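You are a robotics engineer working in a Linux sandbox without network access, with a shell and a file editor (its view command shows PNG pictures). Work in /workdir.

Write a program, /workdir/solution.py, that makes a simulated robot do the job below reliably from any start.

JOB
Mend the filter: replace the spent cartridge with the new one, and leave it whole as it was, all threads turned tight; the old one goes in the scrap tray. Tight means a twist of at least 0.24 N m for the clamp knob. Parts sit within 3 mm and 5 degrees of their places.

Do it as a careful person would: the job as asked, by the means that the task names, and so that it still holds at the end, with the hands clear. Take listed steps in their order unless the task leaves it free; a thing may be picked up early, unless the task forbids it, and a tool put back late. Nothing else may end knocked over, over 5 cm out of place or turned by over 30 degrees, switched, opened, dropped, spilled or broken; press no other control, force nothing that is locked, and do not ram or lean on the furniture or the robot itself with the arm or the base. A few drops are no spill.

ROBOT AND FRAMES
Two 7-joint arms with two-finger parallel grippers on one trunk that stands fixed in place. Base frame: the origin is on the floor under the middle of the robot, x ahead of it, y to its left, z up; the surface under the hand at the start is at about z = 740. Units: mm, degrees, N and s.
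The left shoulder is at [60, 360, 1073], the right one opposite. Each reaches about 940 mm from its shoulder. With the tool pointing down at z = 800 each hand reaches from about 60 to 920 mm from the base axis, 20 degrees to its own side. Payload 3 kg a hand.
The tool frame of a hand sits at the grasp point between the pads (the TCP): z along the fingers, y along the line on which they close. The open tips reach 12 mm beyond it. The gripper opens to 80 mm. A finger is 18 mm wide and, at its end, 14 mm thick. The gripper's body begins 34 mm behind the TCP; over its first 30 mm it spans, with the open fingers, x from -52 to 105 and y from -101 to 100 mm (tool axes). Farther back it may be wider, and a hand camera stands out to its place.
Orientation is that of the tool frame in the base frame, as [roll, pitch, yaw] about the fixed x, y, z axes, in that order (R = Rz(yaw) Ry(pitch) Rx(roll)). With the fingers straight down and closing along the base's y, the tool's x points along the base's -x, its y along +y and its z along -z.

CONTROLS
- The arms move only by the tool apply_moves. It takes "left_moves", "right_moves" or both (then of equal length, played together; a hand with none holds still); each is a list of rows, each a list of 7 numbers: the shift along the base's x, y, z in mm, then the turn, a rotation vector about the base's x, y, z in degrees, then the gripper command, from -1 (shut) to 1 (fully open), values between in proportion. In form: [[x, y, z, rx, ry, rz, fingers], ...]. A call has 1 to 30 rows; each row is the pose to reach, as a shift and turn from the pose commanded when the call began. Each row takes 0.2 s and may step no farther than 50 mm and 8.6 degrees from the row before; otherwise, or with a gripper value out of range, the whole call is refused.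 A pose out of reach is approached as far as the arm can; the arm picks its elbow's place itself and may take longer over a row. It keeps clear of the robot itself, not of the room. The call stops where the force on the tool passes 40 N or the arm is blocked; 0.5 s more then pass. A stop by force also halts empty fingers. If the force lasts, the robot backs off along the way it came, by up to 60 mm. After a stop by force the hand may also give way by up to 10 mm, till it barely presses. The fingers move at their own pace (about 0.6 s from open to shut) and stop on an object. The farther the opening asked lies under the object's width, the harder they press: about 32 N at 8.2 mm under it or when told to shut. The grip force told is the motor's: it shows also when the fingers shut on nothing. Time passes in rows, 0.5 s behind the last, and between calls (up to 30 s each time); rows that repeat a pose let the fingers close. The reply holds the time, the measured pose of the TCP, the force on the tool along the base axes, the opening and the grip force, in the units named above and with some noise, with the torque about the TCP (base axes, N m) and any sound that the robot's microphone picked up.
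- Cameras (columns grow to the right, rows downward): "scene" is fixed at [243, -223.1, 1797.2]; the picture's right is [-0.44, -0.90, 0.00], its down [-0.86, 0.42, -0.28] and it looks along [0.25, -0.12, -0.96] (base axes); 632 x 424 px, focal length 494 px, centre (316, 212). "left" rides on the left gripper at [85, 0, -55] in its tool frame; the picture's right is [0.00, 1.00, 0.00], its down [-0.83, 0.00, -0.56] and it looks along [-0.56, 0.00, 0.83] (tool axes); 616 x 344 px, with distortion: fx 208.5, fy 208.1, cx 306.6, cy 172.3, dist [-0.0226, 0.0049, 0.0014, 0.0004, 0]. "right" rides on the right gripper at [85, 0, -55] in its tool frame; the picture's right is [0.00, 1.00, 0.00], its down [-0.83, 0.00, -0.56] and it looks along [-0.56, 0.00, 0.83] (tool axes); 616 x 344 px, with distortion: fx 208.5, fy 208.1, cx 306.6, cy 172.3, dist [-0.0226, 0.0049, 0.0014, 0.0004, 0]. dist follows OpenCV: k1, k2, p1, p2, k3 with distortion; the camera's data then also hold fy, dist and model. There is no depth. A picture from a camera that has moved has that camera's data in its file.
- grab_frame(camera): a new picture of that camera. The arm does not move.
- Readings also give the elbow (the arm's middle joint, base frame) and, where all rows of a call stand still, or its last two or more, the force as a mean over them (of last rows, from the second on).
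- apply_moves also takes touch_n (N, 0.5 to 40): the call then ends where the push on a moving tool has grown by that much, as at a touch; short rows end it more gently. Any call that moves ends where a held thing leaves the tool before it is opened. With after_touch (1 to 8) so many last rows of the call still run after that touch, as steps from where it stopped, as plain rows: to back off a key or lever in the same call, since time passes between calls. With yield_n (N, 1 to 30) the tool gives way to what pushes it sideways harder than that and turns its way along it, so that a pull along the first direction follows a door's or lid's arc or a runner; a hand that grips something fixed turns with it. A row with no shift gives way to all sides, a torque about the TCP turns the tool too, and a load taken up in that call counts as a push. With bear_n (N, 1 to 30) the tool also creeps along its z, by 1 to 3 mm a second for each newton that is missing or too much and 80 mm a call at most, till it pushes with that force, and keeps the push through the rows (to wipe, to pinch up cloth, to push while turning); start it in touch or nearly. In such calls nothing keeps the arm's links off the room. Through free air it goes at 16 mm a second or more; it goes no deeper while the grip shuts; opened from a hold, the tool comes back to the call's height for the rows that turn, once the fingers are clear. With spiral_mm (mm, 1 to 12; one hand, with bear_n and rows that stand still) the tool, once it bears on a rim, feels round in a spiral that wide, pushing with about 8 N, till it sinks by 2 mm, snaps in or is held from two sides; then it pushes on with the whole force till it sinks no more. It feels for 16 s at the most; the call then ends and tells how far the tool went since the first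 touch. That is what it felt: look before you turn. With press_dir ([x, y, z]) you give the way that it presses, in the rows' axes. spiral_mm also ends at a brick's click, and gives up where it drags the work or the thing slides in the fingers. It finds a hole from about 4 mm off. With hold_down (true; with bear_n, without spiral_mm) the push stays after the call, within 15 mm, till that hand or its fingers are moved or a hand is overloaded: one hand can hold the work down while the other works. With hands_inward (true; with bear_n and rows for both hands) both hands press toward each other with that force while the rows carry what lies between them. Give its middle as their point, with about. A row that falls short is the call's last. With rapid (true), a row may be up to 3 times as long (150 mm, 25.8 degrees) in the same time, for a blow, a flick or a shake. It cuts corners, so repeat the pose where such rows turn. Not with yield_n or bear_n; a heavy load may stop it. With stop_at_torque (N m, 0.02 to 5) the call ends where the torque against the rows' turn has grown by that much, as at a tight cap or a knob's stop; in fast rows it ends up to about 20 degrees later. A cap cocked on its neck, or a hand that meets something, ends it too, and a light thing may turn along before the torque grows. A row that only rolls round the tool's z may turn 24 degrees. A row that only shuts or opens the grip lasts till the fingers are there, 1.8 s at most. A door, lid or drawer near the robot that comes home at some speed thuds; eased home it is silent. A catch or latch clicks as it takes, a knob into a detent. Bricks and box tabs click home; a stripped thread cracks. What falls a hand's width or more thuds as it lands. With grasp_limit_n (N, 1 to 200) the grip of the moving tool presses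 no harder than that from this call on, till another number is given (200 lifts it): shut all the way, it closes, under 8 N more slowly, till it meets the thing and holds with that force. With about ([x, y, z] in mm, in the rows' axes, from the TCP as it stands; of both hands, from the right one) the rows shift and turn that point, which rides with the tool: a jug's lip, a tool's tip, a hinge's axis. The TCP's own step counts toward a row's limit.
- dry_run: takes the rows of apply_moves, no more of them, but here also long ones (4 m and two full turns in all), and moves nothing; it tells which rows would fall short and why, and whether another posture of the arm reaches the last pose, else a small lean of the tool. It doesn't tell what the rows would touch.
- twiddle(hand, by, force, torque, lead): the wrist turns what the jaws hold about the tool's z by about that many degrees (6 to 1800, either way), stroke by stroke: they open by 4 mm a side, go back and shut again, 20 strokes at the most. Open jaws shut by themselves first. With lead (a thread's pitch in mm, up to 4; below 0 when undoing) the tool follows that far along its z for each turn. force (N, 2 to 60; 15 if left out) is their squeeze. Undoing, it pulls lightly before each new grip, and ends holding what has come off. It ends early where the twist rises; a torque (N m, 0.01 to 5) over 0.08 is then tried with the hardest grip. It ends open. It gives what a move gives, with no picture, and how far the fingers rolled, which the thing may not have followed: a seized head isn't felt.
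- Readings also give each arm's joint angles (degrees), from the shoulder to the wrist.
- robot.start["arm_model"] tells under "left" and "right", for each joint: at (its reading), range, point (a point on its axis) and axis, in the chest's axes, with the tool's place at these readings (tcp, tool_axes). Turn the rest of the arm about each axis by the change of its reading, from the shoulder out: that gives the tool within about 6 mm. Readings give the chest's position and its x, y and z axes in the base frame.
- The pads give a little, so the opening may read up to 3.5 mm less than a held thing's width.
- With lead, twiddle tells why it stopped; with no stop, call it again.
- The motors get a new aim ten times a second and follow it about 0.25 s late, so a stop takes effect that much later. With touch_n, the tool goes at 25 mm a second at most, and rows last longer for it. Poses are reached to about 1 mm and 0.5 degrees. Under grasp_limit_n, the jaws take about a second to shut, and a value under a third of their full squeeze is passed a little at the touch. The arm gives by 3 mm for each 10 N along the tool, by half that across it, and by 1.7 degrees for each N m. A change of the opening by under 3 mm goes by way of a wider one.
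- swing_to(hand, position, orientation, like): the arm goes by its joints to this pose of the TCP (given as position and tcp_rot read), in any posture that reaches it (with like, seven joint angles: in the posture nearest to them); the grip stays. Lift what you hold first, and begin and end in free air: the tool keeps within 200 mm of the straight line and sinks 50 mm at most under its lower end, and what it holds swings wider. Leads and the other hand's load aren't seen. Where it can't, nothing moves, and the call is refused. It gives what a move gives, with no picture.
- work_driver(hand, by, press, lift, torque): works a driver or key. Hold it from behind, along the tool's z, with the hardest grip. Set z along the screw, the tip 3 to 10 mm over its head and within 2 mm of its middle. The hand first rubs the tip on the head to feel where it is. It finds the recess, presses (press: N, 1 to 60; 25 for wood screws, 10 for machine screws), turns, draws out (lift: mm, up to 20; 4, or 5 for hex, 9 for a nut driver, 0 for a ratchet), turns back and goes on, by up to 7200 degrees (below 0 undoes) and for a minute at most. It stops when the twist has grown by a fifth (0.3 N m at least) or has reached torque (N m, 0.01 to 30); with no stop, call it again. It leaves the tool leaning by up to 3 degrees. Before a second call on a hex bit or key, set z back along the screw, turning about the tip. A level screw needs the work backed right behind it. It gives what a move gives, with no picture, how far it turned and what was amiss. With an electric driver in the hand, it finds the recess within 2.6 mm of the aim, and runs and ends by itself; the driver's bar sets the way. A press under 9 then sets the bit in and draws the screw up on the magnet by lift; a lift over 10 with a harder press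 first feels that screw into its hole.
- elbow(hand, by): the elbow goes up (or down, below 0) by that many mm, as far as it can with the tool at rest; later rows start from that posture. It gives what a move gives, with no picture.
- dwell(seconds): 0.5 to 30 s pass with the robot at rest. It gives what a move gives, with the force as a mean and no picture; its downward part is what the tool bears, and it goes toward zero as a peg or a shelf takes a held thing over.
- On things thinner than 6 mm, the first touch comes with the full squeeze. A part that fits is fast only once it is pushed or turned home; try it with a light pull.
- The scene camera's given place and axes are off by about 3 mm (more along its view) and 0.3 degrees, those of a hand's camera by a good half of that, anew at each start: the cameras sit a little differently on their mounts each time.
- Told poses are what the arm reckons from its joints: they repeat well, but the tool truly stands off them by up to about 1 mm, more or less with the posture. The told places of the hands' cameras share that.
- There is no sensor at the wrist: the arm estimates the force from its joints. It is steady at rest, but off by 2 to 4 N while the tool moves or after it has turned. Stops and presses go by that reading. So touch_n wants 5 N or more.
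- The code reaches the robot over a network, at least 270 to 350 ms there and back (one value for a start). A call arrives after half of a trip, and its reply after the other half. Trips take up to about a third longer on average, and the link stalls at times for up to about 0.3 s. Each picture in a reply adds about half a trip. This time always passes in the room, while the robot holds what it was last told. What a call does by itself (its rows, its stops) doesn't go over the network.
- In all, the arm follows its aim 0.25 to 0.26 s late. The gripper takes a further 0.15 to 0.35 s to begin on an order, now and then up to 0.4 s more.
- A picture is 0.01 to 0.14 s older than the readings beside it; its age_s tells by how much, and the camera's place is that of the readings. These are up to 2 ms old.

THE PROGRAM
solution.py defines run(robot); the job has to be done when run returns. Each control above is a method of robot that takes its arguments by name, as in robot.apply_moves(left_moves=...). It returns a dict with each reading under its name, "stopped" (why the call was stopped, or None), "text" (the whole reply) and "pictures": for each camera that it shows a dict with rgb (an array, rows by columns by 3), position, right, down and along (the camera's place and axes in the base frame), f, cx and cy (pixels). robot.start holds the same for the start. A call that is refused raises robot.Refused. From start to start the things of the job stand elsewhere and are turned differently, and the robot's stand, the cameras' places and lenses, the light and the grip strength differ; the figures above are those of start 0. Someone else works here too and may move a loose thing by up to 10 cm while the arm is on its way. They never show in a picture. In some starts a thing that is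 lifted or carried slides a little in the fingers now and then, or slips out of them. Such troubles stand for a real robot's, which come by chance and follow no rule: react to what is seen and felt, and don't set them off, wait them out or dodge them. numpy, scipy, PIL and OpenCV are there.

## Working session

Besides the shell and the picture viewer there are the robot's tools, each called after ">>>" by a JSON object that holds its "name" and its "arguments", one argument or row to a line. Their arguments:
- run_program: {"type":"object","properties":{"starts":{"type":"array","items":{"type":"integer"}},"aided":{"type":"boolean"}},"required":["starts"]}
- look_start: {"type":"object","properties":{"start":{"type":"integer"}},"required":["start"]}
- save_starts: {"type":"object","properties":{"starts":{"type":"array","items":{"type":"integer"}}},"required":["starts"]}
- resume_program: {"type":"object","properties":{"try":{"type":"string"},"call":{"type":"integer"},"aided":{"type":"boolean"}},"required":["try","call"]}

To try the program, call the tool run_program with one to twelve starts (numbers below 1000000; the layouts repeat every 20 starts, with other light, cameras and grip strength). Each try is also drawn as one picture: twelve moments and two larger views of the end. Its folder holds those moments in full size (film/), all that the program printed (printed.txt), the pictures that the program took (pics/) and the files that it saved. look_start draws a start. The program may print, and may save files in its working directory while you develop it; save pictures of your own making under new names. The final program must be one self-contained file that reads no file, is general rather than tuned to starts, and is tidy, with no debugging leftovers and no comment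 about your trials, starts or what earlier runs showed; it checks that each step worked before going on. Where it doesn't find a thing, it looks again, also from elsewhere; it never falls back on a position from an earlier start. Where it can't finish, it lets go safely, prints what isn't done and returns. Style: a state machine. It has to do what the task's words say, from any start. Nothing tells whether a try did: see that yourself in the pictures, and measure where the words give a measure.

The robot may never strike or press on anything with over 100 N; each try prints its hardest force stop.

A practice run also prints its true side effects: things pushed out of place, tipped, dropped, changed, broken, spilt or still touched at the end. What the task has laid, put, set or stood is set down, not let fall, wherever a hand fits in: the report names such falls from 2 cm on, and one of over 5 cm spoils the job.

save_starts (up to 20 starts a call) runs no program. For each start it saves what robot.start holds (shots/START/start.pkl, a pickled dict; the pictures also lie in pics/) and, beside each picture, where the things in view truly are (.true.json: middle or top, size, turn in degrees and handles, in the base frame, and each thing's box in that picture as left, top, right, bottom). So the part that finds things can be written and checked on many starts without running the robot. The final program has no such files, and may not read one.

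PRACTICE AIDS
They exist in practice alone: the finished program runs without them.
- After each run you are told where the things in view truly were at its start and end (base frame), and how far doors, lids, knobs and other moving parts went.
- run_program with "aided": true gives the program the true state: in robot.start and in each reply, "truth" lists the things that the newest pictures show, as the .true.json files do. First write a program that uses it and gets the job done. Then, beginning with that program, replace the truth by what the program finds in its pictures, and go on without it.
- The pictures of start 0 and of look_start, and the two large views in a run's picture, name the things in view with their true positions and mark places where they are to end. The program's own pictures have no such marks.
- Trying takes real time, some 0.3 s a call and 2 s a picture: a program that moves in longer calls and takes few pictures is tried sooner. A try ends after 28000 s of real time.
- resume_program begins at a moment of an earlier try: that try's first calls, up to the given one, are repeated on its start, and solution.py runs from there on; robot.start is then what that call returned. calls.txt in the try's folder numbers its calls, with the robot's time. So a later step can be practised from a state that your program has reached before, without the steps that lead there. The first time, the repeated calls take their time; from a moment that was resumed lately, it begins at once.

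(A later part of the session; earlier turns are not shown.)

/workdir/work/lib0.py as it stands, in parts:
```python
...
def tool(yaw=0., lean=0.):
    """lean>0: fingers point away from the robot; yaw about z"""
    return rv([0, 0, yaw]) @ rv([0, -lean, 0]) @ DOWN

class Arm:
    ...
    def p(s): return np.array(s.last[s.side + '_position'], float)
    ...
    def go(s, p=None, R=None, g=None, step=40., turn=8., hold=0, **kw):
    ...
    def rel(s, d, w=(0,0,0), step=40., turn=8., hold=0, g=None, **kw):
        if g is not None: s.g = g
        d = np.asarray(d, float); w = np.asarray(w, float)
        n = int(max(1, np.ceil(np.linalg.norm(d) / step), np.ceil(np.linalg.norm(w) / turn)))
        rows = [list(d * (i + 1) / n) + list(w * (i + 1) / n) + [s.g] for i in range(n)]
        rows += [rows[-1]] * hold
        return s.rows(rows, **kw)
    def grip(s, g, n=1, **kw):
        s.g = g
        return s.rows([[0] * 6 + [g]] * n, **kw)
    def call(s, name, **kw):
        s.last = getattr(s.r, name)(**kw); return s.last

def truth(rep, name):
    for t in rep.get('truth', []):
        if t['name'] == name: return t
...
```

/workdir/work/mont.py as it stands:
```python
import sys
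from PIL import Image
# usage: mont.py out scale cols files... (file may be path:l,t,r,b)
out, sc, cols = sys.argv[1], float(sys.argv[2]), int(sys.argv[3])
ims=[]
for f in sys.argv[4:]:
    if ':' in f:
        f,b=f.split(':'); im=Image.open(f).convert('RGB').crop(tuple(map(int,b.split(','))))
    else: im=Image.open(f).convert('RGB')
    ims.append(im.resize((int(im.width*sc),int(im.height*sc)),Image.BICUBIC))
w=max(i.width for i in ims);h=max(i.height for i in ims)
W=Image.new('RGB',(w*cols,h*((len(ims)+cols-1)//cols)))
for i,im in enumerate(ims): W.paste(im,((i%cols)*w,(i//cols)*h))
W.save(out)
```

>>> {"name": "run_program", "arguments": {
  "starts": [1,2],
  "aided": true
}}

```text
start 1: the program ran to its end; ended at 252 s after 180 calls; force stops 0; side effects: none; picture: runs/006_start1/film.png
truly, at the start (base frame, mm): new cartridge middle [461.0, -20.0, 790.0], turned -26.0 degrees; filter housing middle [540.0, -135.0, 837.0], turned -90.0 degrees; clamp knob middle [540.0, -135.0, 916.0], turned -90.0 degrees; scrap tray top [440.0, -306.0, 744.0], turned 92.0 degrees; tap bonnet middle [610.0, 164.0, 755.0], turned 90.0 degrees; tap bonnet middle [610.0, 222.0, 755.0], turned 90.0 degrees; brass collar middle [545.0, 164.0, 746.0], turned 90.0 degrees; drip grille middle [702.0, 197.0, 751.0], turned -90.0 degrees; brass collar middle [545.0, 222.0, 746.0], turned 90.0 degrees; tap bonnet middle [610.0, 280.0, 755.0], turned 90.0 degrees; seal ring middle [480.0, 164.0, 744.0], turned 90.0 degrees; beer tap leaflet middle [889.0, 220.0, 873.0], turned -90.0 degrees; brass collar middle [545.0, 280.0, 746.0], turned 90.0 degrees; seal ring middle [480.0, 222.0, 744.0], turned 90.0 degrees; ball washer middle [415.0, 164.0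, 745.0], turned 90.0 degrees; seal ring middle [480.0, 280.0, 744.0], turned 90.0 degrees
truly, at the end (base frame, mm): new cartridge middle [461.0, -20.0, 790.0], turned -26.0 degrees; filter housing middle [540.0, -135.0, 837.0], turned -90.0 degrees; clamp knob middle [540.0, -135.0, 916.0], turned -112.0 degrees; scrap tray top [440.0, -306.0, 744.0], turned 92.0 degrees; water filter leaflet middle [741.0, -269.0, 873.0], turned -94.0 degrees; scrap tray middle [440.0, -306.0, 757.0], turned -88.0 degrees; brass collar middle [545.0, 164.0, 746.0], turned 90.0 degrees; tap bonnet middle [610.0, 164.0, 755.0], turned 90.0 degrees; seal ring middle [480.0, 164.0, 744.0], turned 90.0 degrees; ball washer middle [415.0, 164.0, 745.0], turned 90.0 degrees; brass collar middle [545.0, 222.0, 746.0], turned 90.0 degrees; tap bonnet middle [610.0, 222.0, 755.0], turned 90.0 degrees; seal ring middle [480.0, 222.0, 744.0], turned 90.0 degrees; ball washer middle [415.0, 280.0, 745.0], turned 90.0 degrees; drip grille middle [702.0, 197.0, 751.0], turned -90.0 degrees; ball washer middle [415.0, 222.0, 745.0], turned 90.0 degrees

open long yaw -180.0 knob -90.0 Tz -0.016 sd 0.022 56.0 [-0.1  1.   0.7]
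shut yaw -180.0 knob -90.0 Tz 0.020 sd 0.021 35.2 [-0.1  0.6  0.8]
undo yaw -177.0 knob -87.0 Tz 0.040 sd 0.022 35.2 [-0.1  1.   0.5]
undo yaw -174.0 knob -84.0 Tz 0.110 sd 0.008 35.2 [-0.4  0.8 -0.3]
undo yaw -171.3 knob -81.0 Tz -0.007 sd 0.062 35.2 [-0.7  0.5 -0.1]
undo yaw -168.3 knob -78.0 Tz -0.037 sd 0.005 35.2 [-0.6  0.3  0.4]
undo yaw -165.0 knob -75.0 Tz 0.113 sd 0.012 35.2 [-0.8  0.5 -0.3]
undo yaw -161.9 knob -72.0 Tz -0.020 sd 0.014 35.2 [-0.5  0.6 -0.4]
undo yaw -158.9 knob -69.0 Tz 0.063 sd 0.021 35.2 [-0.4  0.5  0. ]
undo yaw -156.1 knob -66.0 Tz -0.020 sd 0.008 35.2 [ 0.   0.2 -0.1]
undo yaw -116.0 knob -26.0 Tz -0.090 sd 0.013 35.2 [-0.8 -0.2 -0.3]
do yaw -145.9 knob -56.0 Tz 0.012 sd 0.009 35.2 [-1.2  0.5 -0.5]
do yaw -149.0 knob -59.0 Tz 0.017 sd 0.012 35.2 [-1.4  0.7 -0.5]
do yaw -151.9 knob -62.0 Tz -0.030 sd 0.008 35.2 [-1.1 -0.2 -0.3]
do yaw -154.9 knob -65.0 Tz -0.030 sd 0.000 35.2 [-0.9 -0.1 -0.2]
do yaw -158.0 knob -68.0 Tz 0.000 sd 0.008 35.2 [-1.1  0.4 -0.5]
do yaw -160.9 knob -71.0 Tz 0.010 sd 0.008 35.2 [-1.7  0.4  0.6]
do yaw -163.9 knob -74.0 Tz 0.137 sd 0.012 35.2 [-1.   1.1  0.5]
do yaw -166.9 knob -77.0 Tz -0.013 sd 0.012 35.2 [-0.8  0.5  0.4]
do yaw -170.1 knob -80.0 Tz -0.063 sd 0.009 35.2 [-1.1  0.3  0.1]
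do yaw -172.8 knob -83.0 Tz 0.090 sd 0.022 35.2 [-0.8  0.4  0. ]
do yaw -176.0 knob -86.0 Tz 0.000 sd 0.016 35.2 [-1.   1.2 -0.2]
do yaw -179.0 knob -89.0 Tz 0.013 sd 0.005 35.2 [-0.8  1.2  0.4]
do yaw 178.1 knob -92.0 Tz 0.090 sd 0.014 35.2 [-0.9  1.2  0. ]
do yaw 175.2 knob -95.0 Tz 0.147 sd 0.034 35.2 [-0.1  0.5  0.9]
do yaw 172.1 knob -98.0 Tz 0.137 sd 0.026 35.2 [0.8 1.  0.4]
do yaw 169.3 knob -100.0 Tz 0.227 sd 0.039 35.2 [-0.5  0.6  0.5]
do yaw 166.1 knob -103.0 Tz 0.240 sd 0.143 35.2 [-2.3 -0.7  1.5]
do yaw 163.2 knob -106.0 Tz 0.107 sd 0.021 35.2 [-1.6  1.2  2.7]
do yaw 160.1 knob -108.0 Tz 0.040 sd 0.166 35.2 [1.4 1.8 0.5]
do yaw 157.0 knob -109.0 Tz 0.007 sd 0.168 35.2 [-2.5 -0.7  3.3]
do yaw 153.7 knob -109.0 Tz -0.013 sd 0.137 34.9 [-0.6 -0.1  0.8]
do yaw 150.9 knob -109.0 Tz -0.003 sd 0.087 34.6 [-0.6  0.6  2.1]
do yaw 147.8 knob -109.0 Tz -0.213 sd 0.060 34.2 [-1.4 -0.1  2.2]
do yaw 144.9 knob -108.0 Tz -0.167 sd 0.090 33.9 [-2.8  0.2  3.8]
do yaw 142.0 knob -110.0 Tz 0.110 sd 0.073 33.9 [1.7 3.2 2.1]
do yaw 139.3 knob -112.0 Tz 0.150 sd 0.036 33.9 [0.6 1.7 1.2]
open yaw 138.8 knob -112.0 Tz -0.078 sd 0.017 55.7 [-0.3  1.5  1.4]

start 2: the program ran to its end; ended at 252 s after 180 calls; force stops 0; side effects: none; picture: runs/006_start2/film.png
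truly, at the start (base frame, mm): new cartridge middle [652.0, -98.0, 790.0], turned -76.0 degrees; filter housing middle [540.0, -135.0, 837.0], turned -90.0 degrees; clamp knob middle [540.0, -135.0, 916.0], turned -90.0 degrees; scrap tray top [566.0, -287.0, 744.0], turned 97.0 degrees; tap bonnet middle [610.0, 164.0, 755.0], turned 90.0 degrees; brass collar middle [545.0, 164.0, 746.0], turned 90.0 degrees; scrap tray middle [566.0, -287.0, 757.0], turned -83.0 degrees; tap bonnet middle [610.0, 222.0, 755.0], turned 90.0 degrees; seal ring middle [480.0, 164.0, 744.0], turned 90.0 degrees; brass collar middle [545.0, 222.0, 746.0], turned 90.0 degrees; seal ring middle [480.0, 222.0, 744.0], turned 90.0 degrees; ball washer middle [415.0, 164.0, 745.0], turned 90.0 degrees; water filter leaflet middle [809.0, -270.0, 873.0], turned -89.0 degrees; tap bonnet middle [610.0, 280.0, 755.0], turned 90.0 degrees; brass collar middle [545.0, 280.0, 746.0], turned 90.0 degrees; drip grille middle [702.0, 197.0, 751.0], turned -90.0 degrees
truly, at the end (base frame, mm): new cartridge middle [652.0, -98.0, 790.0], turned -76.0 degrees; filter housing middle [540.0, -135.0, 837.0], turned -90.0 degrees; clamp knob middle [540.0, -135.0, 916.0], turned -112.0 degrees; scrap tray top [566.0, -287.0, 744.0], turned 97.0 degrees; scrap tray middle [566.0, -287.0, 757.0], turned -83.0 degrees; water filter leaflet middle [809.0, -270.0, 873.0], turned -89.0 degrees; brass collar middle [545.0, 164.0, 746.0], turned 90.0 degrees; tap bonnet middle [610.0, 164.0, 755.0], turned 90.0 degrees; seal ring middle [480.0, 164.0, 744.0], turned 90.0 degrees; ball washer middle [415.0, 164.0, 745.0], turned 90.0 degrees; brass collar middle [545.0, 222.0, 746.0], turned 90.0 degrees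; tap bonnet middle [610.0, 222.0, 755.0], turned 90.0 degrees; seal ring middle [480.0, 222.0, 744.0], turned 90.0 degrees; ball washer middle [415.0, 280.0, 745.0], turned 90.0 degrees; drip grille middle [702.0, 197.0, 751.0], turned -90.0 degrees; ball washer middle [415.0, 222.0, 745.0], turned 90.0 degrees
 Tz -0.252 sd 0.010 56.0 [-2.1 -0.5 -0.4]
shut yaw -180.0 knob -90.0 Tz -0.190 sd 0.006 35.4 [-2.9 -1.  -0.9]
undo yaw -177.1 knob -87.0 Tz -0.280 sd 0.008 35.4 [-1.3  0.9 -0.4]
undo yaw -174.3 knob -84.0 Tz -0.183 sd 0.005 35.4 [-3.1  0.6  0.5]
undo yaw -171.1 knob -81.0 Tz -0.100 sd 0.024 35.4 [-0.8 -0.1  0.9]
undo yaw -167.9 knob -78.0 Tz -0.083 sd 0.012 35.4 [-1.6  0.5  0.1]
undo yaw -164.9 knob -75.0 Tz -0.230 sd 0.014 35.4 [-2.3  0.2 -0.3]
undo yaw -162.1 knob -72.0 Tz -0.107 sd 0.005 35.4 [-1.7  0.   0.3]
undo yaw -159.1 knob -69.0 Tz -0.180 sd 0.008 35.4 [-1.4 -0.6 -0.5]
undo yaw -155.9 knob -66.0 Tz -0.147 sd 0.025 35.4 [-1.6 -0.4  0.5]
undo yaw -115.9 knob -26.0 Tz -0.168 sd 0.025 35.4 [-2.2  0.   1.7]
do yaw -146.1 knob -56.0 Tz -0.110 sd 0.032 35.4 [-0.9 -0.3  1.2]
do yaw -148.9 knob -59.0 Tz -0.207 sd 0.017 35.4 [-1.9  0.6 -0.1]
do yaw -152.0 knob -62.0 Tz -0.137 sd 0.029 35.4 [0.1 0.1 1.5]
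do yaw -155.1 knob -65.0 Tz -0.073 sd 0.005 35.4 [-1.9 -1.5  1.5]
do yaw -157.9 knob -68.0 Tz -0.143 sd 0.058 35.4 [-2.8  0.   1.4]
do yaw -160.9 knob -71.0 Tz -0.157 sd 0.045 35.4 [-0.6 -0.1 -0.3]
do yaw -164.1 knob -74.0 Tz -0.153 sd 0.037 35.4 [-0.9  0.8  1.3]
do yaw -166.7 knob -77.0 Tz -0.113 sd 0.012 35.4 [-2.1  0.2  0.4]
do yaw -169.9 knob -80.0 Tz -0.083 sd 0.045 35.4 [-2.1  0.4 -0.5]
do yaw -172.9 knob -83.0 Tz -0.017 sd 0.021 35.4 [-0.7  0.1  0.9]
do yaw -175.8 knob -86.0 Tz -0.190 sd 0.008 35.4 [-1.5  1.   0.3]
do yaw -178.8 knob -89.0 Tz -0.150 sd 0.008 35.4 [-2.2  0.8 -0.6]
do yaw 178.0 knob -92.0 Tz -0.087 sd 0.031 35.4 [-0.9  1.1 -0.2]
do yaw 175.1 knob -95.0 Tz -0.087 sd 0.019 35.4 [-1.  -0.6  0. ]
do yaw 172.0 knob -98.0 Tz -0.173 sd 0.041 35.4 [-0.2  1.1  1.8]
do yaw 169.1 knob -101.0 Tz -0.217 sd 0.017 35.4 [-1.4 -1.6 -0.3]
do yaw 166.3 knob -103.0 Tz -0.117 sd 0.048 35.4 [-0.5 -0.2 -1.1]
do yaw 163.2 knob -106.0 Tz -0.093 sd 0.029 35.4 [-1.6 -0.4  0.5]
do yaw 160.0 knob -108.0 Tz -0.050 sd 0.137 35.4 [-3.3 -0.6  0.2]
do yaw 156.9 knob -110.0 Tz -0.050 sd 0.059 35.2 [-0.7 -0.4 -0.9]
do yaw 154.0 knob -110.0 Tz -0.260 sd 0.199 35.1 [-1.5  0.4 -2. ]
do yaw 150.7 knob -110.0 Tz -0.213 sd 0.114 34.8 [-1.1  2.6 -0.8]
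do yaw 147.9 knob -110.0 Tz -0.247 sd 0.068 34.5 [-0.2 -0.1  0.7]
do yaw 144.9 knob -109.0 Tz -0.283 sd 0.117 34.1 [-0.3  0.9  0.7]
do yaw 142.2 knob -110.0 Tz -0.070 sd 0.122 33.9 [-0.5  2.3  0.7]
do yaw 139.3 knob -112.0 Tz -0.173 sd 0.087 33.9 [-4.1 -0.2 -2.5]
open yaw 139.2 knob -112.0 Tz -0.252 sd 0.007 55.9 [-1.   0.4 -0.3]
```

```bash
cd /workdir; ls runs; cat runs/006_start1/printed.txt | cut -c1-420;  tail -15 runs/007_start2/printed.txt
```

```text
002_start0
003_start0
004_start0
005_start0
006_start1
006_start2
open yaw -180.0 knob -90.0 Tz -0.023 sd 0.020 56.0 [-0.3  0.5  0.6]
open long yaw -180.0 knob -90.0 Tz -0.016 sd 0.022 56.0 [-0.1  1.   0.7]
shut yaw -180.0 knob -90.0 Tz 0.020 sd 0.021 35.2 [-0.1  0.6  0.8]
undo yaw -177.0 knob -87.0 Tz 0.040 sd 0.022 35.2 [-0.1  1.   0.5]
undo yaw -174.0 knob -84.0 Tz 0.110 sd 0.008 35.2 [-0.4  0.8 -0.3]
undo yaw -171.3 knob -81.0 Tz -0.007 sd 0.062 35.2 [-0.7  0.5 -0.1]
undo yaw -168.3 knob -78.0 Tz -0.037 sd 0.005 35.2 [-0.6  0.3  0.4]
undo yaw -165.0 knob -75.0 Tz 0.113 sd 0.012 35.2 [-0.8  0.5 -0.3]
undo yaw -161.9 knob -72.0 Tz -0.020 sd 0.014 35.2 [-0.5  0.6 -0.4]
undo yaw -158.9 knob -69.0 Tz 0.063 sd 0.021 35.2 [-0.4  0.5  0. ]
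undo yaw -156.1 knob -66.0 Tz -0.020 sd 0.008 35.2 [ 0.   0.2 -0.1]
undo yaw -116.0 knob -26.0 Tz -0.090 sd 0.013 35.2 [-0.8 -0.2 -0.3]
do yaw -145.9 knob -56.0 Tz 0.012 sd 0.009 35.2 [-1.2  0.5 -0.5]
do yaw -149.0 knob -59.0 Tz 0.017 sd 0.012 35.2 [-1.4  0.7 -0.5]
do yaw -151.9 knob -62.0 Tz -0.030 sd 0.008 35.2 [-1.1 -0.2 -0.3]
do yaw -154.9 knob -65.0 Tz -0.030 sd 0.000 35.2 [-0.9 -0.1 -0.2]
do yaw -158.0 knob -68.0 Tz 0.000 sd 0.008 35.2 [-1.1  0.4 -0.5]
do yaw -160.9 knob -71.0 Tz 0.010 sd 0.008 35.2 [-1.7  0.4  0.6]
do yaw -163.9 knob -74.0 Tz 0.137 sd 0.012 35.2 [-1.   1.1  0.5]
do yaw -166.9 knob -77.0 Tz -0.013 sd 0.012 35.2 [-0.8  0.5  0.4]
do yaw -170.1 knob -80.0 Tz -0.063 sd 0.009 35.2 [-1.1  0.3  0.1]
do yaw -172.8 knob -83.0 Tz 0.090 sd 0.022 35.2 [-0.8  0.4  0. ]
do yaw -176.0 knob -86.0 Tz 0.000 sd 0.016 35.2 [-1.   1.2 -0.2]
do yaw -179.0 knob -89.0 Tz 0.013 sd 0.005 35.2 [-0.8  1.2  0.4]
do yaw 178.1 knob -92.0 Tz 0.090 sd 0.014 35.2 [-0.9  1.2  0. ]
do yaw 175.2 knob -95.0 Tz 0.147 sd 0.034 35.2 [-0.1  0.5  0.9]
do yaw 172.1 knob -98.0 Tz 0.137 sd 0.026 35.2 [0.8 1.  0.4]
do yaw 169.3 knob -100.0 Tz 0.227 sd 0.039 35.2 [-0.5  0.6  0.5]
do yaw 166.1 knob -103.0 Tz 0.240 sd 0.143 35.2 [-2.3 -0.7  1.5]
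do yaw 163.2 knob -106.0 Tz 0.107 sd 0.021 35.2 [-1.6  1.2  2.7]
do yaw 160.1 knob -108.0 Tz 0.040 sd 0.166 35.2 [1.4 1.8 0.5]
do yaw 157.0 knob -109.0 Tz 0.007 sd 0.168 35.2 [-2.5 -0.7  3.3]
do yaw 153.7 knob -109.0 Tz -0.013 sd 0.137 34.9 [-0.6 -0.1  0.8]
do yaw 150.9 knob -109.0 Tz -0.003 sd 0.087 34.6 [-0.6  0.6  2.1]
do yaw 147.8 knob -109.0 Tz -0.213 sd 0.060 34.2 [-1.4 -0.1  2.2]
do yaw 144.9 knob -108.0 Tz -0.167 sd 0.090 33.9 [-2.8  0.2  3.8]
do yaw 142.0 knob -110.0 Tz 0.110 sd 0.073 33.9 [1.7 3.2 2.1]
do yaw 139.3 knob -112.0 Tz 0.150 sd 0.036 33.9 [0.6 1.7 1.2]
open yaw 138.8 knob -112.0 Tz -0.078 sd 0.017 55.7 [-0.3  1.5  1.4]tail: cannot open 'runs/007_start2/printed.txt' for reading: No such file or directory
```

```bash
cd /workdir; cat > work/e6.py <<'EOF'
def run(robot):
    a = Arm(robot, 'right'); l = Arm(robot, 'left')
    k = np.array(truth(robot.start, 'clamp knob')['centre'])
    def exact(p, R, **kw):
        a.go(p, R, **kw); a.go(p, R)
    def tq(tag):
        t = truth(a.last, 'clamp knob')
        extra = [x for x in a.last['text'].split('\n') if not x.startswith(('left', 'right', 'chest', 'time', 'stopped'))]
        print(tag, a.last['time'], 'yaw', a.last['right_tcp_rot'][2], 'knob', t and (t['yaw'], t['centre'][2]), 'Tz', a.last['right_wrist_torque'][2], a.gap, a.p, a.F, (a.last['stopped'] or '')[:70], extra)
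    l.go([400, 300, 1150])
    for dy in (-120, 160):
        a.go([k[0]-115, k[1]+dy, 1130], tool()); robot.grab_frame(camera='right')
    for yaw in (-90, 0, 90, 180):
        a.go([k[0], k[1], 950], a.R); a.go([k[0], k[1], 950], tool(yaw)); robot.grab_frame(camera='right')
    exact([k[0], k[1], 921], tool(162), g=0.3)
    a.grip(-1); tq('shut')
    a.rel([0,0,0],[0,0,20], turn=1, stop_at_torque=0.2); tq('undo .2')
    def toyaw(y):
        a.go(a.p, tool(y))
    for thr in (0.15, 0.24, 0.3, 0.4, 0.5, 0.6, 0.8, 1.0):
        toyaw(162 + 25)
        a.rel([0,0,0],[0,0,-60], turn=2, stop_at_torque=thr); tq('do %g' % thr)
    for thr in (0.24, 0.4, 0.6):
        a.grip(-1)
        t = truth(a.last, 'clamp knob')
        a.rel([0,0,0],[0,0,-60-t['yaw']]); tq('undone')
        a.call('twiddle', hand='right', by=180, force=30, torque=thr, lead=1.25); tq('twiddle %g' % thr)
    t = truth(a.last, 'clamp knob')
    exact([k[0], k[1], 921], tool(t['yaw'] + 90 + 90), g=0.3)
    a.grip(-1)
    for i in range(8):
        a.rel([0,0,0],[0,0,-8], turn=2); tq('force')
    a.grip(0.3)
    exact([k[0], k[1], 921], tool(-60), g=0.3)
    for i in range(10):
        a.grip(-1); tq('shut')
        a.rel([0,0,1.25*252/360],[0,0,252], turn=23); tq('stroke')
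        z = a.p[2]
        a.rel([0,0,4], step=1, touch_n=6); tq('pull')
        if not a.last['stopped']: break
        a.grip(0.15)
        a.rel([0,0,z-a.p[2]],[0,0,-252], turn=23); tq('back')
EOF
cat work/lib0.py work/e6.py > solution.py
```

```text
(no output)
```

>>> {"name": "run_program", "arguments": {
  "starts": [3],
  "aided": true
}}

```text
start 3: the program ran to its end; ended at 283 s after 103 calls; force stops 0; side effects: filter knob is still touched; picture: runs/007_start3/film.png
truly, at the start (base frame, mm): new cartridge middle [319.0, -29.0, 790.0], turned -95.0 degrees; filter housing middle [440.0, -135.0, 837.0], turned -90.0 degrees; clamp knob middle [440.0, -135.0, 916.0], turned -90.0 degrees; scrap tray top [405.0, -283.0, 744.0], turned 64.0 degrees
truly, at the end (base frame, mm): new cartridge middle [319.0, -29.0, 790.0], turned -95.0 degrees; filter housing middle [440.0, -135.0, 837.0], turned -90.0 degrees; clamp knob middle [440.0, -135.0, 928.0], turned -24.0 degrees; scrap tray top [405.0, -283.0, 744.0], turned 64.0 degrees; scrap tray middle [405.0, -283.0, 757.0], turned -116.0 degrees; water filter leaflet middle [670.0, -263.0, 873.0], turned -97.0 degrees; brass collar middle [445.0, 164.0, 746.0], turned 90.0 degrees; tap bonnet middle [510.0, 164.0, 755.0], turned 90.0 degrees; seal ring middle [380.0, 164.0, 744.0], turned 90.0 degrees; ball washer middle [315.0, 164.0, 745.0], turned 90.0 degrees; brass collar middle [445.0, 222.0, 746.0], turned 90.0 degrees; tap bonnet middle [510.0, 222.0, 755.0], turned 90.0 degrees; seal ring middle [380.0, 280.0, 744.0], turned 90.0 degrees; brass collar middle [445.0, 280.0, 746.0], turned 90.0 degrees; seal ring middle [380.0, 222.0, 744.0], turned 90.0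 degrees; tap bonnet middle [510.0, 280.0, 755.0], turned 90.0 degrees
.3] [ 2.8 -2.7 -2.9]  ['stops so far: 1']
shut 233.9 yaw 119.9 knob (156.0, 919.0) Tz 0.18 33.8 [ 439.9 -134.6  924.4] [ 5.6 -0.8 -2.9]  ['stops so far: 1']
stroke 236.9 yaw 12.3 knob (48.0, 920.0) Tz 0.02 33.8 [ 441.  -135.   925.1] [ 5.1 -3.  -1.1]  ['stops so far: 1']
pull 238.3 yaw 12.5 knob (48.0, 920.0) Tz 0.12 33.8 [ 441.1 -135.   925.1] [ 0.7  1.1 -0.5] stopped in row 3 (right hand): the force on the tool changed by as muc ['stops so far: 1']
back 242.8 yaw 119.6 knob (48.0, 920.0) Tz 0.23 45.8 [ 440.5 -134.9  924.8] [ 1.2 -2.9 -3.1]  ['stops so far: 1']
shut 244.8 yaw 120.2 knob (48.0, 920.0) Tz 0.29 33.8 [ 440.2 -135.1  924.9] [ 1.8 -3.2 -4.1]  ['stops so far: 1']
stroke 247.8 yaw 12.1 knob (-60.0, 921.0) Tz 0.04 33.8 [ 440.6 -135.5  925.7] [ 0.3  2.3 -0.5]  ['stops so far: 1']
pull 249.2 yaw 11.9 knob (-60.0, 921.0) Tz 0.05 33.8 [ 440.6 -135.5  925.7] [-0.6 -0.4 -1.1] stopped in row 3 (right hand): the force on the tool changed by as muc ['stops so far: 1']
back 253.7 yaw 119.6 knob (-60.0, 921.0) Tz 0.23 45.8 [ 440.4 -134.4  925.6] [ 3.3 -3.1 -1.2]  ['stops so far: 1']
shut 255.6 yaw 120.0 knob (-60.0, 921.0) Tz 0.23 33.8 [ 440.  -135.1  925.7] [ 3.7 -4.  -2.6]  ['stops so far: 1']
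stroke 258.7 yaw 12.1 knob (-168.0, 922.0) Tz 0.13 33.8 [ 440.7 -135.3  926.5] [-0.1 -0.4  0.6]  ['stops so far: 1']
pull 260.2 yaw 12.0 knob (-168.0, 922.0) Tz -0.02 33.8 [ 440.7 -135.3  926.5] [-0.2 -1.1 -0.9] stopped in row 3 (right hand): the force on the tool changed by as muc ['stops so far: 1']
back 265.4 yaw 119.7 knob (-168.0, 922.0) Tz 0.2 45.8 [ 440.6 -135.2  926.4] [ 2.3 -2.7 -2.1]  ['stops so far: 1']
shut 267.3 yaw 120.2 knob (-168.0, 922.0) Tz 0.05 33.8 [ 440.2 -135.2  926.4] [ 2.  -2.7 -2.5]  ['stops so far: 1']
stroke 270.3 yaw 12.1 knob (84.0, 922.0) Tz -0.08 33.8 [ 440.3 -135.1  927.6] [ 0.9  0.8 -1.3]  ['stops so far: 1']
pull 271.9 yaw 12.0 knob (84.0, 922.0) Tz 0.0 33.8 [ 440.3 -135.1  927.6] [-1.7  0.4 -0.5] stopped in row 4 (right hand): the force on the tool changed by as muc ['stops so far: 1']
back 276.4 yaw 119.6 knob (84.0, 922.0) Tz 0.43 45.8 [ 440.1 -134.5  927. ] [ 2.1 -0.6 -0.5]  ['stops so far: 1']
shut 278.4 yaw 120.1 knob (84.0, 922.0) Tz 0.37 33.8 [ 440.  -134.5  927.1] [ 2.2 -1.3 -1.9]  ['stops so far: 1']
stroke 281.4 yaw 12.2 knob (-24.0, 924.0) Tz 0.08 33.8 [ 440.6 -135.1  928.8] [-0.7  2.1  0. ]  ['stops so far: 1']
pull 283.0 yaw 12.0 knob (-24.0, 928.0) Tz -0.2 33.8 [ 440.6 -135.1  932.6] [1.3 0.4 0.3]  ['stops so far: 1']
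```

```bash
cd /workdir; cat runs/007_start3/printed.txt | cut -c1-420
```

```text
shut 32.9 yaw -17.8 knob (-90.0, 916.0) Tz -0.33 33.8 [ 440.2 -135.2  921. ] [-2.6  2.5  0.6]  []
undo .2 38.2 yaw 2.3 knob (-70.0, 916.0) Tz 0.14 33.8 [ 440.2 -135.2  921. ] [-0.4  1.5  0.5]  []
do 0.15 45.0 yaw -26.3 knob (-98.0, 916.0) Tz 0.02 33.8 [ 440.2 -135.2  920.9] [ 2.1 -1.  -0.5] stopped in row 18 (right hand): the torque grew by the amount asked; t []
do 0.24 50.4 yaw -13.9 knob (-86.0, 916.0) Tz 0.05 33.8 [ 440.2 -135.2  921. ] [ 1.3 -1.9 -0.2] stopped in row 12 (right hand): the torque grew by the amount asked; t []
do 0.3 55.9 yaw -18.5 knob (-91.0, 916.0) Tz 0.26 33.8 [ 440.2 -135.2  920.9] [ 0.2  1.4 -0.3] stopped in row 14 (right hand): the torque grew by the amount asked; t []
do 0.4 65.3 yaw -45.0 knob (-116.0, 916.0) Tz -0.16 33.8 [ 440.2 -135.2  920.7] [-1.1 -1.5 -2. ] stopped in row 27 (right hand): the torque grew by the amount asked; t []
do 0.5 75.7 yaw -44.3 knob (-115.0, 916.0) Tz -0.17 33.8 [ 440.3 -135.3  920.7] [-0.9  0.8  1. ] stopped in row 28 (right hand): the torque grew by the amount asked; t []
do 0.6 86.3 yaw -48.8 knob (-119.0, 916.0) Tz 0.09 33.9 [ 440.3 -135.3  920.3] [ 0.   2.3 -0.5] stopped in row 30 (right hand): the torque grew by the amount asked; t []
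do 0.8 97.5 yaw -51.7 knob (-122.0, 916.0) Tz 0.69 33.9 [ 440.5 -135.3  919.4] [-1.8 -2.3  2. ]  []
do 1 107.6 yaw -52.9 knob (-123.0, 916.0) Tz 0.56 33.9 [ 440.1 -134.9  919.4] [ 3.2  2.3 -2.2]  []
undone 111.8 yaw 9.0 knob (-63.0, 916.0) Tz -0.12 33.8 [ 440.5 -135.2  919.8] [-1.4  3.1 -0.6]  []
twiddle 0.24 126.9 yaw -6.9 knob (-111.0, 916.0) Tz -0.14 52.4 [ 440.6 -135.2  918.9] [-1.6  0.2  0.2] the twist at the wrist rose to the torque asked for ['fingers rolled: 31.0', 'strokes: 2']
undone 130.7 yaw 44.4 knob (-63.0, 916.0) Tz -0.16 33.8 [ 440.9 -134.4  918.9] [ 1.3  4.7 -0.8]  []
twiddle 0.4 144.8 yaw 24.2 knob (-118.0, 916.0) Tz -0.27 52.1 [ 440.6 -135.2  918.7] [-0.3  1.5 -0.5] the twist at the wrist rose to the torque asked for ['fingers rolled: 41.0', 'strokes: 2']
undone 150.5 yaw 24.7 knob (-119.0, 916.0) Tz 0.05 33.9 [ 440.7 -135.3  918.6] [-5.4 -1.2  3.7] stopped in row 2 (right hand): the arm was blocked (forearm on somethi ['the right forearm leant on something, up to 31 N', 'stops so far: 1']
twiddle 0.6 162.9 yaw 21.9 knob (-123.0, 916.0) Tz -0.2 51.9 [ 441.  -135.2  918.5] [-0.4  0.8 -0.4] the twist at the wrist rose to the torque asked for ['the right forearm leant on something, up to 12 N', 'stops so far: 1', 'fingers rolled: 1.0', 'strokes: 2']
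force 172.2 yaw -129.2 knob (-128.0, 916.0) Tz 0.74 33.8 [ 440.4 -135.2  921.1] [ 2.6 -2.2 -0.4]  ['stops so far: 1']
force 173.9 yaw -137.8 knob (-129.0, 916.0) Tz 0.32 34.8 [ 440.2 -135.4  921.1] [ 0.8  0.2 -1.7]  ['stops so far: 1']
force 175.5 yaw -146.2 knob (-129.0, 916.0) Tz 0.23 35.2 [ 440.  -135.6  921.1] [ 0.9 -1.2 -2.4]  ['stops so far: 1']
force 177.1 yaw -154.3 knob (-129.0, 916.0) Tz 0.04 34.8 [ 440.4 -135.3  921.1] [ 1.1 -1.  -0.7]  ['stops so far: 1']
force 178.7 yaw -162.8 knob (-129.0, 916.0) Tz -0.15 33.9 [ 440.3 -135.3  921.1] [ 1.3  0.6 -1.2]  ['stops so far: 1']
force 180.4 yaw -169.7 knob (-129.0, 916.0) Tz 0.82 34.3 [ 439.8 -135.5  921. ] [ 1.3 -0.9 -2.8]  ['stops so far: 1']
force 182.0 yaw -177.9 knob (-130.0, 916.0) Tz 0.46 35.0 [ 440.1 -135.4  921.1] [ 0.6 -2.2 -1.8]  ['stops so far: 1']
force 183.7 yaw 173.6 knob (-130.0, 916.0) Tz 0.27 35.2 [ 439.8 -135.3  921.1] [ 0.7 -1.2  1.9]  ['stops so far: 1']
shut 189.6 yaw 120.2 knob (-130.0, 916.0) Tz 0.03 33.9 [ 440.1 -135.   921.2] [ 3.2 -1.2 -1.5]  ['stops so far: 1']
stroke 192.7 yaw 12.3 knob (120.0, 916.0) Tz -0.25 33.8 [ 440.2 -135.3  921.8] [-0.7  2.5 -0.5]  ['stops so far: 1']
pull 194.0 yaw 12.1 knob (120.0, 916.0) Tz -0.07 33.8 [ 440.2 -135.3  921.8] [-1.1  2.   0.7] stopped in row 2 (right hand): the force on the tool changed by as muc ['stops so far: 1']
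back 198.5 yaw 119.9 knob (120.0, 916.0) Tz 0.18 45.8 [ 439.5 -134.7  921.8] [ 2.3 -2.4 -1.3]  ['stops so far: 1']
shut 200.4 yaw 119.9 knob (120.0, 916.0) Tz 0.05 33.8 [ 439.9 -134.8  921.8] [ 1.3 -2.2 -2.8]  ['stops so far: 1']
stroke 203.5 yaw 12.4 knob (12.0, 917.0) Tz -0.04 33.8 [ 440.9 -135.   922.6] [ 3.1  1.5 -0.4]  ['stops so far: 1']
pull 204.8 yaw 12.6 knob (12.0, 917.0) Tz 0.04 33.8 [ 440.9 -135.   922.6] [1.5 1.2 0.2] stopped in row 2 (right hand): the force on the tool changed by as muc ['stops so far: 1']
back 209.4 yaw 119.8 knob (12.0, 917.0) Tz 0.29 45.8 [ 440.6 -135.5  922.6] [ 5.7 -3.9  0.3]  ['stops so far: 1']
shut 211.4 yaw 120.1 knob (12.0, 917.0) Tz 0.18 33.8 [ 440.4 -135.5  922.7] [ 4.7 -2.8  0.1]  ['stops so far: 1']
stroke 214.4 yaw 12.2 knob (-96.0, 918.0) Tz -0.22 33.8 [ 440.1 -135.1  923.6] [2.  4.3 2.4]  ['stops so far: 1']
pull 216.0 yaw 12.1 knob (-96.0, 918.0) Tz 0.02 33.8 [ 440.1 -135.1  923.6] [-1.  -0.2  0.8] stopped in row 4 (right hand): the force on the tool changed by as muc ['stops so far: 1']
back 220.7 yaw 119.6 knob (-96.0, 918.0) Tz 0.28 45.8 [ 440.2 -134.7  923.4] [ 1.2 -3.2 -1.6]  ['stops so far: 1']
shut 222.6 yaw 119.8 knob (-96.0, 918.0) Tz 0.33 33.8 [ 440.1 -134.8  923.4] [ 1.7 -3.7 -1. ]  ['stops so far: 1']
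stroke 225.7 yaw 12.0 knob (156.0, 919.0) Tz 0.08 33.8 [ 440.5 -135.2  924.4] [-2.  -1.3  1.6]  ['stops so far: 1']
pull 227.1 yaw 12.0 knob (156.0, 919.0) Tz 0.06 33.8 [ 440.5 -135.2  924.4] [-0.3 -0.1 -0.8] stopped in row 3 (right hand): the force on the tool changed by as muc ['stops so far: 1']
back 231.9 yaw 119.4 knob (156.0, 919.0) Tz 0.2 45.8 [ 439.8 -134.7  924.3] [ 2.8 -2.7 -2.9]  ['stops so far: 1']
shut 233.9 yaw 119.9 knob (156.0, 919.0) Tz 0.18 33.8 [ 439.9 -134.6  924.4] [ 5.6 -0.8 -2.9]  ['stops so far: 1']
stroke 236.9 yaw 12.3 knob (48.0, 920.0) Tz 0.02 33.8 [ 441.  -135.   925.1] [ 5.1 -3.  -1.1]  ['stops so far: 1']
pull 238.3 yaw 12.5 knob (48.0, 920.0) Tz 0.12 33.8 [ 441.1 -135.   925.1] [ 0.7  1.1 -0.5] stopped in row 3 (right hand): the force on the tool changed by as muc ['stops so far: 1']
back 242.8 yaw 119.6 knob (48.0, 920.0) Tz 0.23 45.8 [ 440.5 -134.9  924.8] [ 1.2 -2.9 -3.1]  ['stops so far: 1']
shut 244.8 yaw 120.2 knob (48.0, 920.0) Tz 0.29 33.8 [ 440.2 -135.1  924.9] [ 1.8 -3.2 -4.1]  ['stops so far: 1']
stroke 247.8 yaw 12.1 knob (-60.0, 921.0) Tz 0.04 33.8 [ 440.6 -135.5  925.7] [ 0.3  2.3 -0.5]  ['stops so far: 1']
pull 249.2 yaw 11.9 knob (-60.0, 921.0) Tz 0.05 33.8 [ 440.6 -135.5  925.7] [-0.6 -0.4 -1.1] stopped in row 3 (right hand): the force on the tool changed by as muc ['stops so far: 1']
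back 253.7 yaw 119.6 knob (-60.0, 921.0) Tz 0.23 45.8 [ 440.4 -134.4  925.6] [ 3.3 -3.1 -1.2]  ['stops so far: 1']
shut 255.6 yaw 120.0 knob (-60.0, 921.0) Tz 0.23 33.8 [ 440.  -135.1  925.7] [ 3.7 -4.  -2.6]  ['stops so far: 1']
stroke 258.7 yaw 12.1 knob (-168.0, 922.0) Tz 0.13 33.8 [ 440.7 -135.3  926.5] [-0.1 -0.4  0.6]  ['stops so far: 1']
pull 260.2 yaw 12.0 knob (-168.0, 922.0) Tz -0.02 33.8 [ 440.7 -135.3  926.5] [-0.2 -1.1 -0.9] stopped in row 3 (right hand): the force on the tool changed by as muc ['stops so far: 1']
back 265.4 yaw 119.7 knob (-168.0, 922.0) Tz 0.2 45.8 [ 440.6 -135.2  926.4] [ 2.3 -2.7 -2.1]  ['stops so far: 1']
shut 267.3 yaw 120.2 knob (-168.0, 922.0) Tz 0.05 33.8 [ 440.2 -135.2  926.4] [ 2.  -2.7 -2.5]  ['stops so far: 1']
stroke 270.3 yaw 12.1 knob (84.0, 922.0) Tz -0.08 33.8 [ 440.3 -135.1  927.6] [ 0.9  0.8 -1.3]  ['stops so far: 1']
pull 271.9 yaw 12.0 knob (84.0, 922.0) Tz 0.0 33.8 [ 440.3 -135.1  927.6] [-1.7  0.4 -0.5] stopped in row 4 (right hand): the force on the tool changed by as muc ['stops so far: 1']
back 276.4 yaw 119.6 knob (84.0, 922.0) Tz 0.43 45.8 [ 440.1 -134.5  927. ] [ 2.1 -0.6 -0.5]  ['stops so far: 1']
shut 278.4 yaw 120.1 knob (84.0, 922.0) Tz 0.37 33.8 [ 440.  -134.5  927.1] [ 2.2 -1.3 -1.9]  ['stops so far: 1']
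stroke 281.4 yaw 12.2 knob (-24.0, 924.0) Tz 0.08 33.8 [ 440.6 -135.1  928.8] [-0.7  2.1  0. ]  ['stops so far: 1']
pull 283.0 yaw 12.0 knob (-24.0, 928.0) Tz -0.2 33.8 [ 440.6 -135.1  932.6] [1.3 0.4 0.3]  ['stops so far: 1']
```

```bash
cd /workdir; ls runs/007_start3/film; python3 work/mont.py work/m.png 0.9 3 runs/007_start3/film/0[3-8]*.png
```

```text
00_0s.png
01_18s.png
02_30s.png
03_50s.png
04_65s.png
05_97s.png
06_127s.png
07_172s.png
08_193s.png
09_227s.png
10_254s.png
11_283s.png
```

View /workdir/work/m.png

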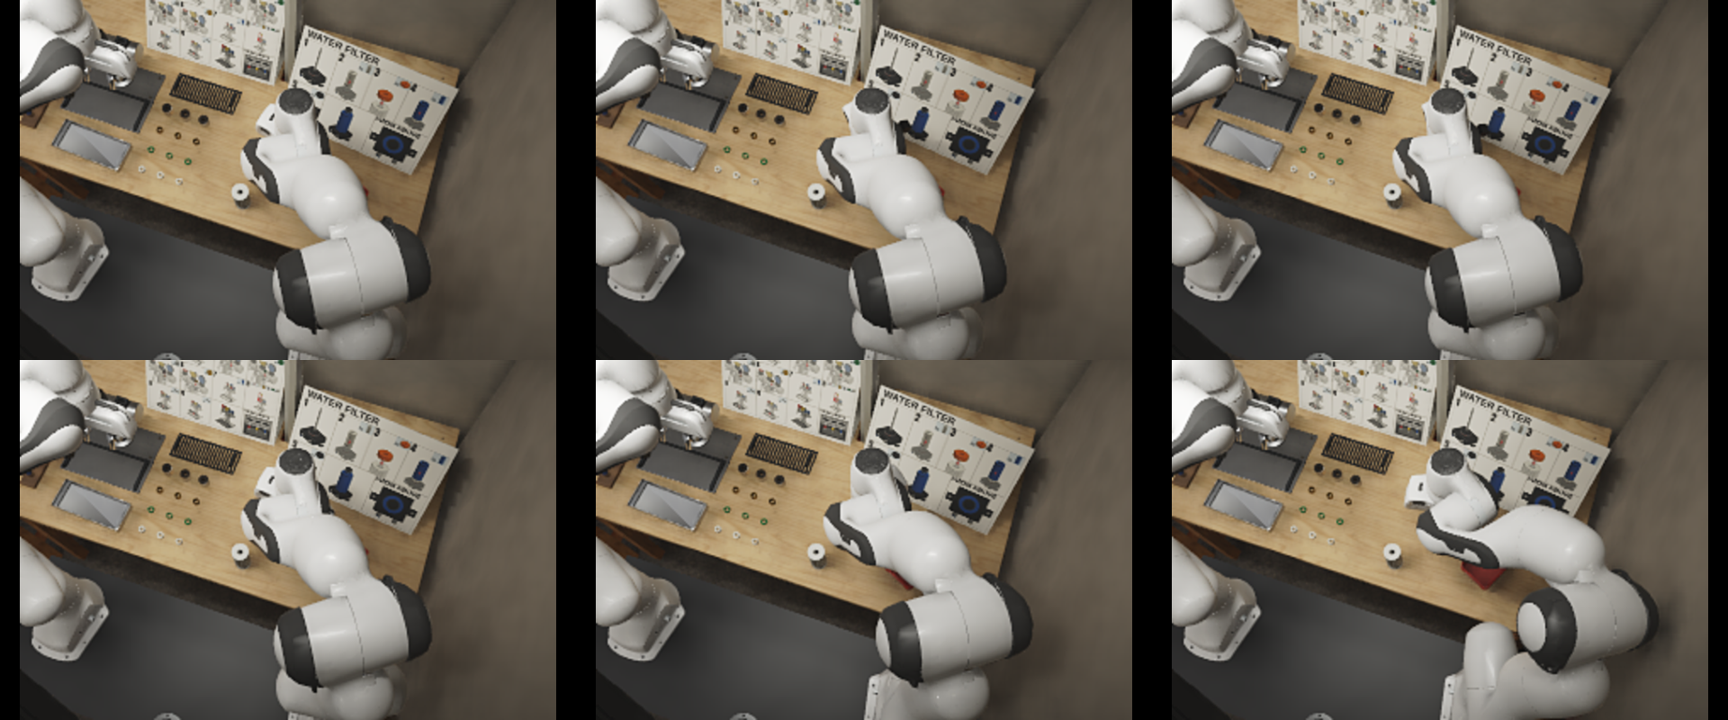

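```bash
cd /workdir; grep -n -B3 -A2 "144.8" runs/007_start3/calls.txt; cat > work/e7.py <<'EOF'
def run(robot):
    a = Arm(robot, 'right'); l = Arm(robot, 'left')
    print(robot.start['text'])
    robot.grab_frame(camera='scene'); robot.grab_frame(camera='right')
    a.grip(-1)
    a.rel([0,0,0],[0,0,58]); print(a.last['text'])
    robot.grab_frame(camera='scene'); robot.grab_frame(camera='right')
    l.last = a.last
    l.go([400, 250, 1150], tool(-90, 55)); robot.grab_frame(camera='left')
    a.last = l.last
    a.rel([0,0,0],[0,0,20], turn=1); print(a.last['text'])
EOF
cat work/lib0.py work/e7.py > solution.py
```

```text
40-40 126.9 s twiddle
41-41 128.4 s apply_moves
42-42 130.7 s apply_moves
43:43 144.8 s twiddle
44-44 146.8 s apply_moves
45-45 150.5 s apply_moves
```

>>> {"name": "resume_program", "arguments": {
  "try": "007_start3",
  "call": 43
}}

```text
start 3: the program ran to its end; ended at 157 s after 9 calls; force stops 0; side effects: filter knob is still touched; picture: runs/008_start3/film.png
truly, at the start (base frame, mm): new cartridge middle [319.0, -29.0, 790.0], turned -95.0 degrees; filter housing middle [440.0, -135.0, 837.0], turned -90.0 degrees; clamp knob middle [440.0, -135.0, 916.0], turned -90.0 degrees; scrap tray top [405.0, -283.0, 744.0], turned 64.0 degrees
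truly, at the end (base frame, mm): new cartridge middle [319.0, -29.0, 790.0], turned -95.0 degrees; filter housing middle [440.0, -135.0, 837.0], turned -90.0 degrees; clamp knob middle [440.0, -135.0, 916.0], turned -117.0 degrees; scrap tray top [405.0, -283.0, 744.0], turned 64.0 degrees; scrap tray middle [405.0, -283.0, 757.0], turned -116.0 degrees; water filter leaflet middle [670.0, -263.0, 873.0], turned -97.0 degrees; brass collar middle [445.0, 164.0, 746.0], turned 90.0 degrees; tap bonnet middle [510.0, 164.0, 755.0], turned 90.0 degrees; seal ring middle [380.0, 164.0, 744.0], turned 90.0 degrees; ball washer middle [315.0, 164.0, 745.0], turned 90.0 degrees; brass collar middle [445.0, 222.0, 746.0], turned 90.0 degrees; tap bonnet middle [510.0, 222.0, 755.0], turned 90.0 degrees; seal ring middle [380.0, 222.0, 744.0], turned 90.0 degrees; seal ring middle [380.0, 280.0, 744.0], turned 90.0 degrees; brass collar middle [445.0, 280.0, 746.0], turned 90.0 degrees; drip grille middle [602.0, 197.0, 751.0], turned -90.0 degrees
ight_position: [440.4, -135.2, 918.5]
right_tcp_rot: [180.0, 0.0, 24.2]
right_force: [-0.3, 1.5, -0.5]
right_mean force: [-0.69, 1.62, -0.83]
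right_wrist_torque: [-0.26, -0.03, -0.27]
right_finger_gap: 52.1
right_gripper_force: 0.1
right_joint angles: [18.7, -3.0, 12.0, 147.9, 1.1, 35.1, -174.4]
right_elbow: [115.0, -323.1, 1393.1]
chest position: [0.1, 0.0, 1073.0]
chest axes: [[1.0, 0.0, 0.0], [0.0, 1.0, 0.0], [0.0, 0.0, 1.0]]
fingers rolled: 41.0
strokes: 2
stopped: the twist at the wrist rose to the torque asked for
time: 151.5
left_position: [399.8, 300.2, 1149.4]
left_tcp_rot: [-180.0, 0.0, 180.0]
left_force: [0.9, -1.1, 0.8]
left_wrist_torque: [0.09, 0.1, -0.07]
left_finger_gap: 80.0
left_gripper_force: 0.2
left_joint angles: [27.4, -40.4, -13.8, 143.1, -9.1, 76.7, 18.9]
left_elbow: [-59.0, 444.1, 1365.1]
right_position: [440.5, -135.3, 918.4]
right_tcp_rot: [179.4, 0.0, 24.7]
right_force: [-0.8, -1.4, 1.8]
right_wrist_torque: [0.01, -0.12, -0.09]
right_finger_gap: 33.9
right_gripper_force: 35.7
right_joint angles: [113.7, -25.6, -85.9, 145.5, -39.4, 43.7, -145.7]
right_elbow: [188.1, -447.0, 1360.9]
right joints allow a turn about the tool's z of: [280.0, -80.0]
the right forearm leant on something, up to 32 N
chest position: [0.1, 0.4, 1073.0]
chest axes: [[1.0, 0.0, 0.0], [0.0, 1.0, -0.0004], [0.0, 0.0004, 1.0]]
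stops so far: 1
stopped in row 2 (right hand): the arm was blocked (forearm on something outside); the commanded pose is now the measured one
time: 157.2
left_position: [400.0, 279.8, 1149.5]
left_tcp_rot: [-168.0, 21.7, 147.4]
left_force: [-2.1, -2.1, 0.4]
left_wrist_torque: [-0.13, -0.17, 0.23]
left_finger_gap: 80.0
left_gripper_force: 0.1
left_joint angles: [37.9, -54.5, -27.6, 154.1, -5.9, 59.0, -15.2]
left_elbow: [-86.0, 522.1, 1316.1]
right_position: [440.4, -135.3, 918.3]
right_tcp_rot: [179.3, 0.0, 26.6]
right_force: [-1.0, 0.3, 0.3]
right_wrist_torque: [-0.83, -0.27, 0.12]
right_finger_gap: 33.9
right_gripper_force: 36.3
right_joint angles: [113.5, -25.7, -85.8, 145.6, -39.7, 43.7, -147.4]
right_elbow: [188.1, -448.1, 1359.9]
right joints allow a turn about the tool's z of: [290.0, -80.0]
the right forearm leant on something, up to 79 N
chest position: [-0.1, 1.2, 1072.8]
chest axes: [[1.0, 0.0, 0.0], [0.0, 1.0, -0.0012], [0.0, 0.0012, 1.0]]
hardest press of base, trunk or arm so far: 76 N
stops so far: 3
stopped in row 4 (right hand): the arm was blocked (forearm on something outside); the commanded pose is now the measured one
```

```bash
cd /workdir; grep -v "^left\|^chest" runs/008_start3/printed.txt | head -30| cut -c1-300; python3 work/mont.py work/m.png 1.0 3 runs/008_start3/pics/*.png
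```

```text
time: 144.8
right_position: [440.4, -135.2, 918.5]
right_tcp_rot: [180.0, 0.0, 24.2]
right_force: [-0.3, 1.5, -0.5]
right_mean force: [-0.69, 1.62, -0.83]
right_wrist_torque: [-0.26, -0.03, -0.27]
right_finger_gap: 52.1
right_gripper_force: 0.1
right_joint angles: [18.7, -3.0, 12.0, 147.9, 1.1, 35.1, -174.4]
right_elbow: [115.0, -323.1, 1393.1]
fingers rolled: 41.0
strokes: 2
stopped: the twist at the wrist rose to the torque asked for
time: 151.5
right_position: [440.5, -135.3, 918.4]
right_tcp_rot: [179.4, 0.0, 24.7]
right_force: [-0.8, -1.4, 1.8]
right_wrist_torque: [0.01, -0.12, -0.09]
right_finger_gap: 33.9
right_gripper_force: 35.7
right_joint angles: [113.7, -25.6, -85.9, 145.5, -39.4, 43.7, -145.7]
right_elbow: [188.1, -447.0, 1360.9]
right joints allow a turn about the tool's z of: [280.0, -80.0]
the right forearm leant on something, up to 32 N
stops so far: 1
stopped in row 2 (right hand): the arm was blocked (forearm on something outside); the commanded pose is now the measured one
time: 157.2
right_position: [440.4, -135.3, 918.3]
right_tcp_rot: [179.3, 0.0, 26.6]
right_force: [-1.0, 0.3, 0.3]
```

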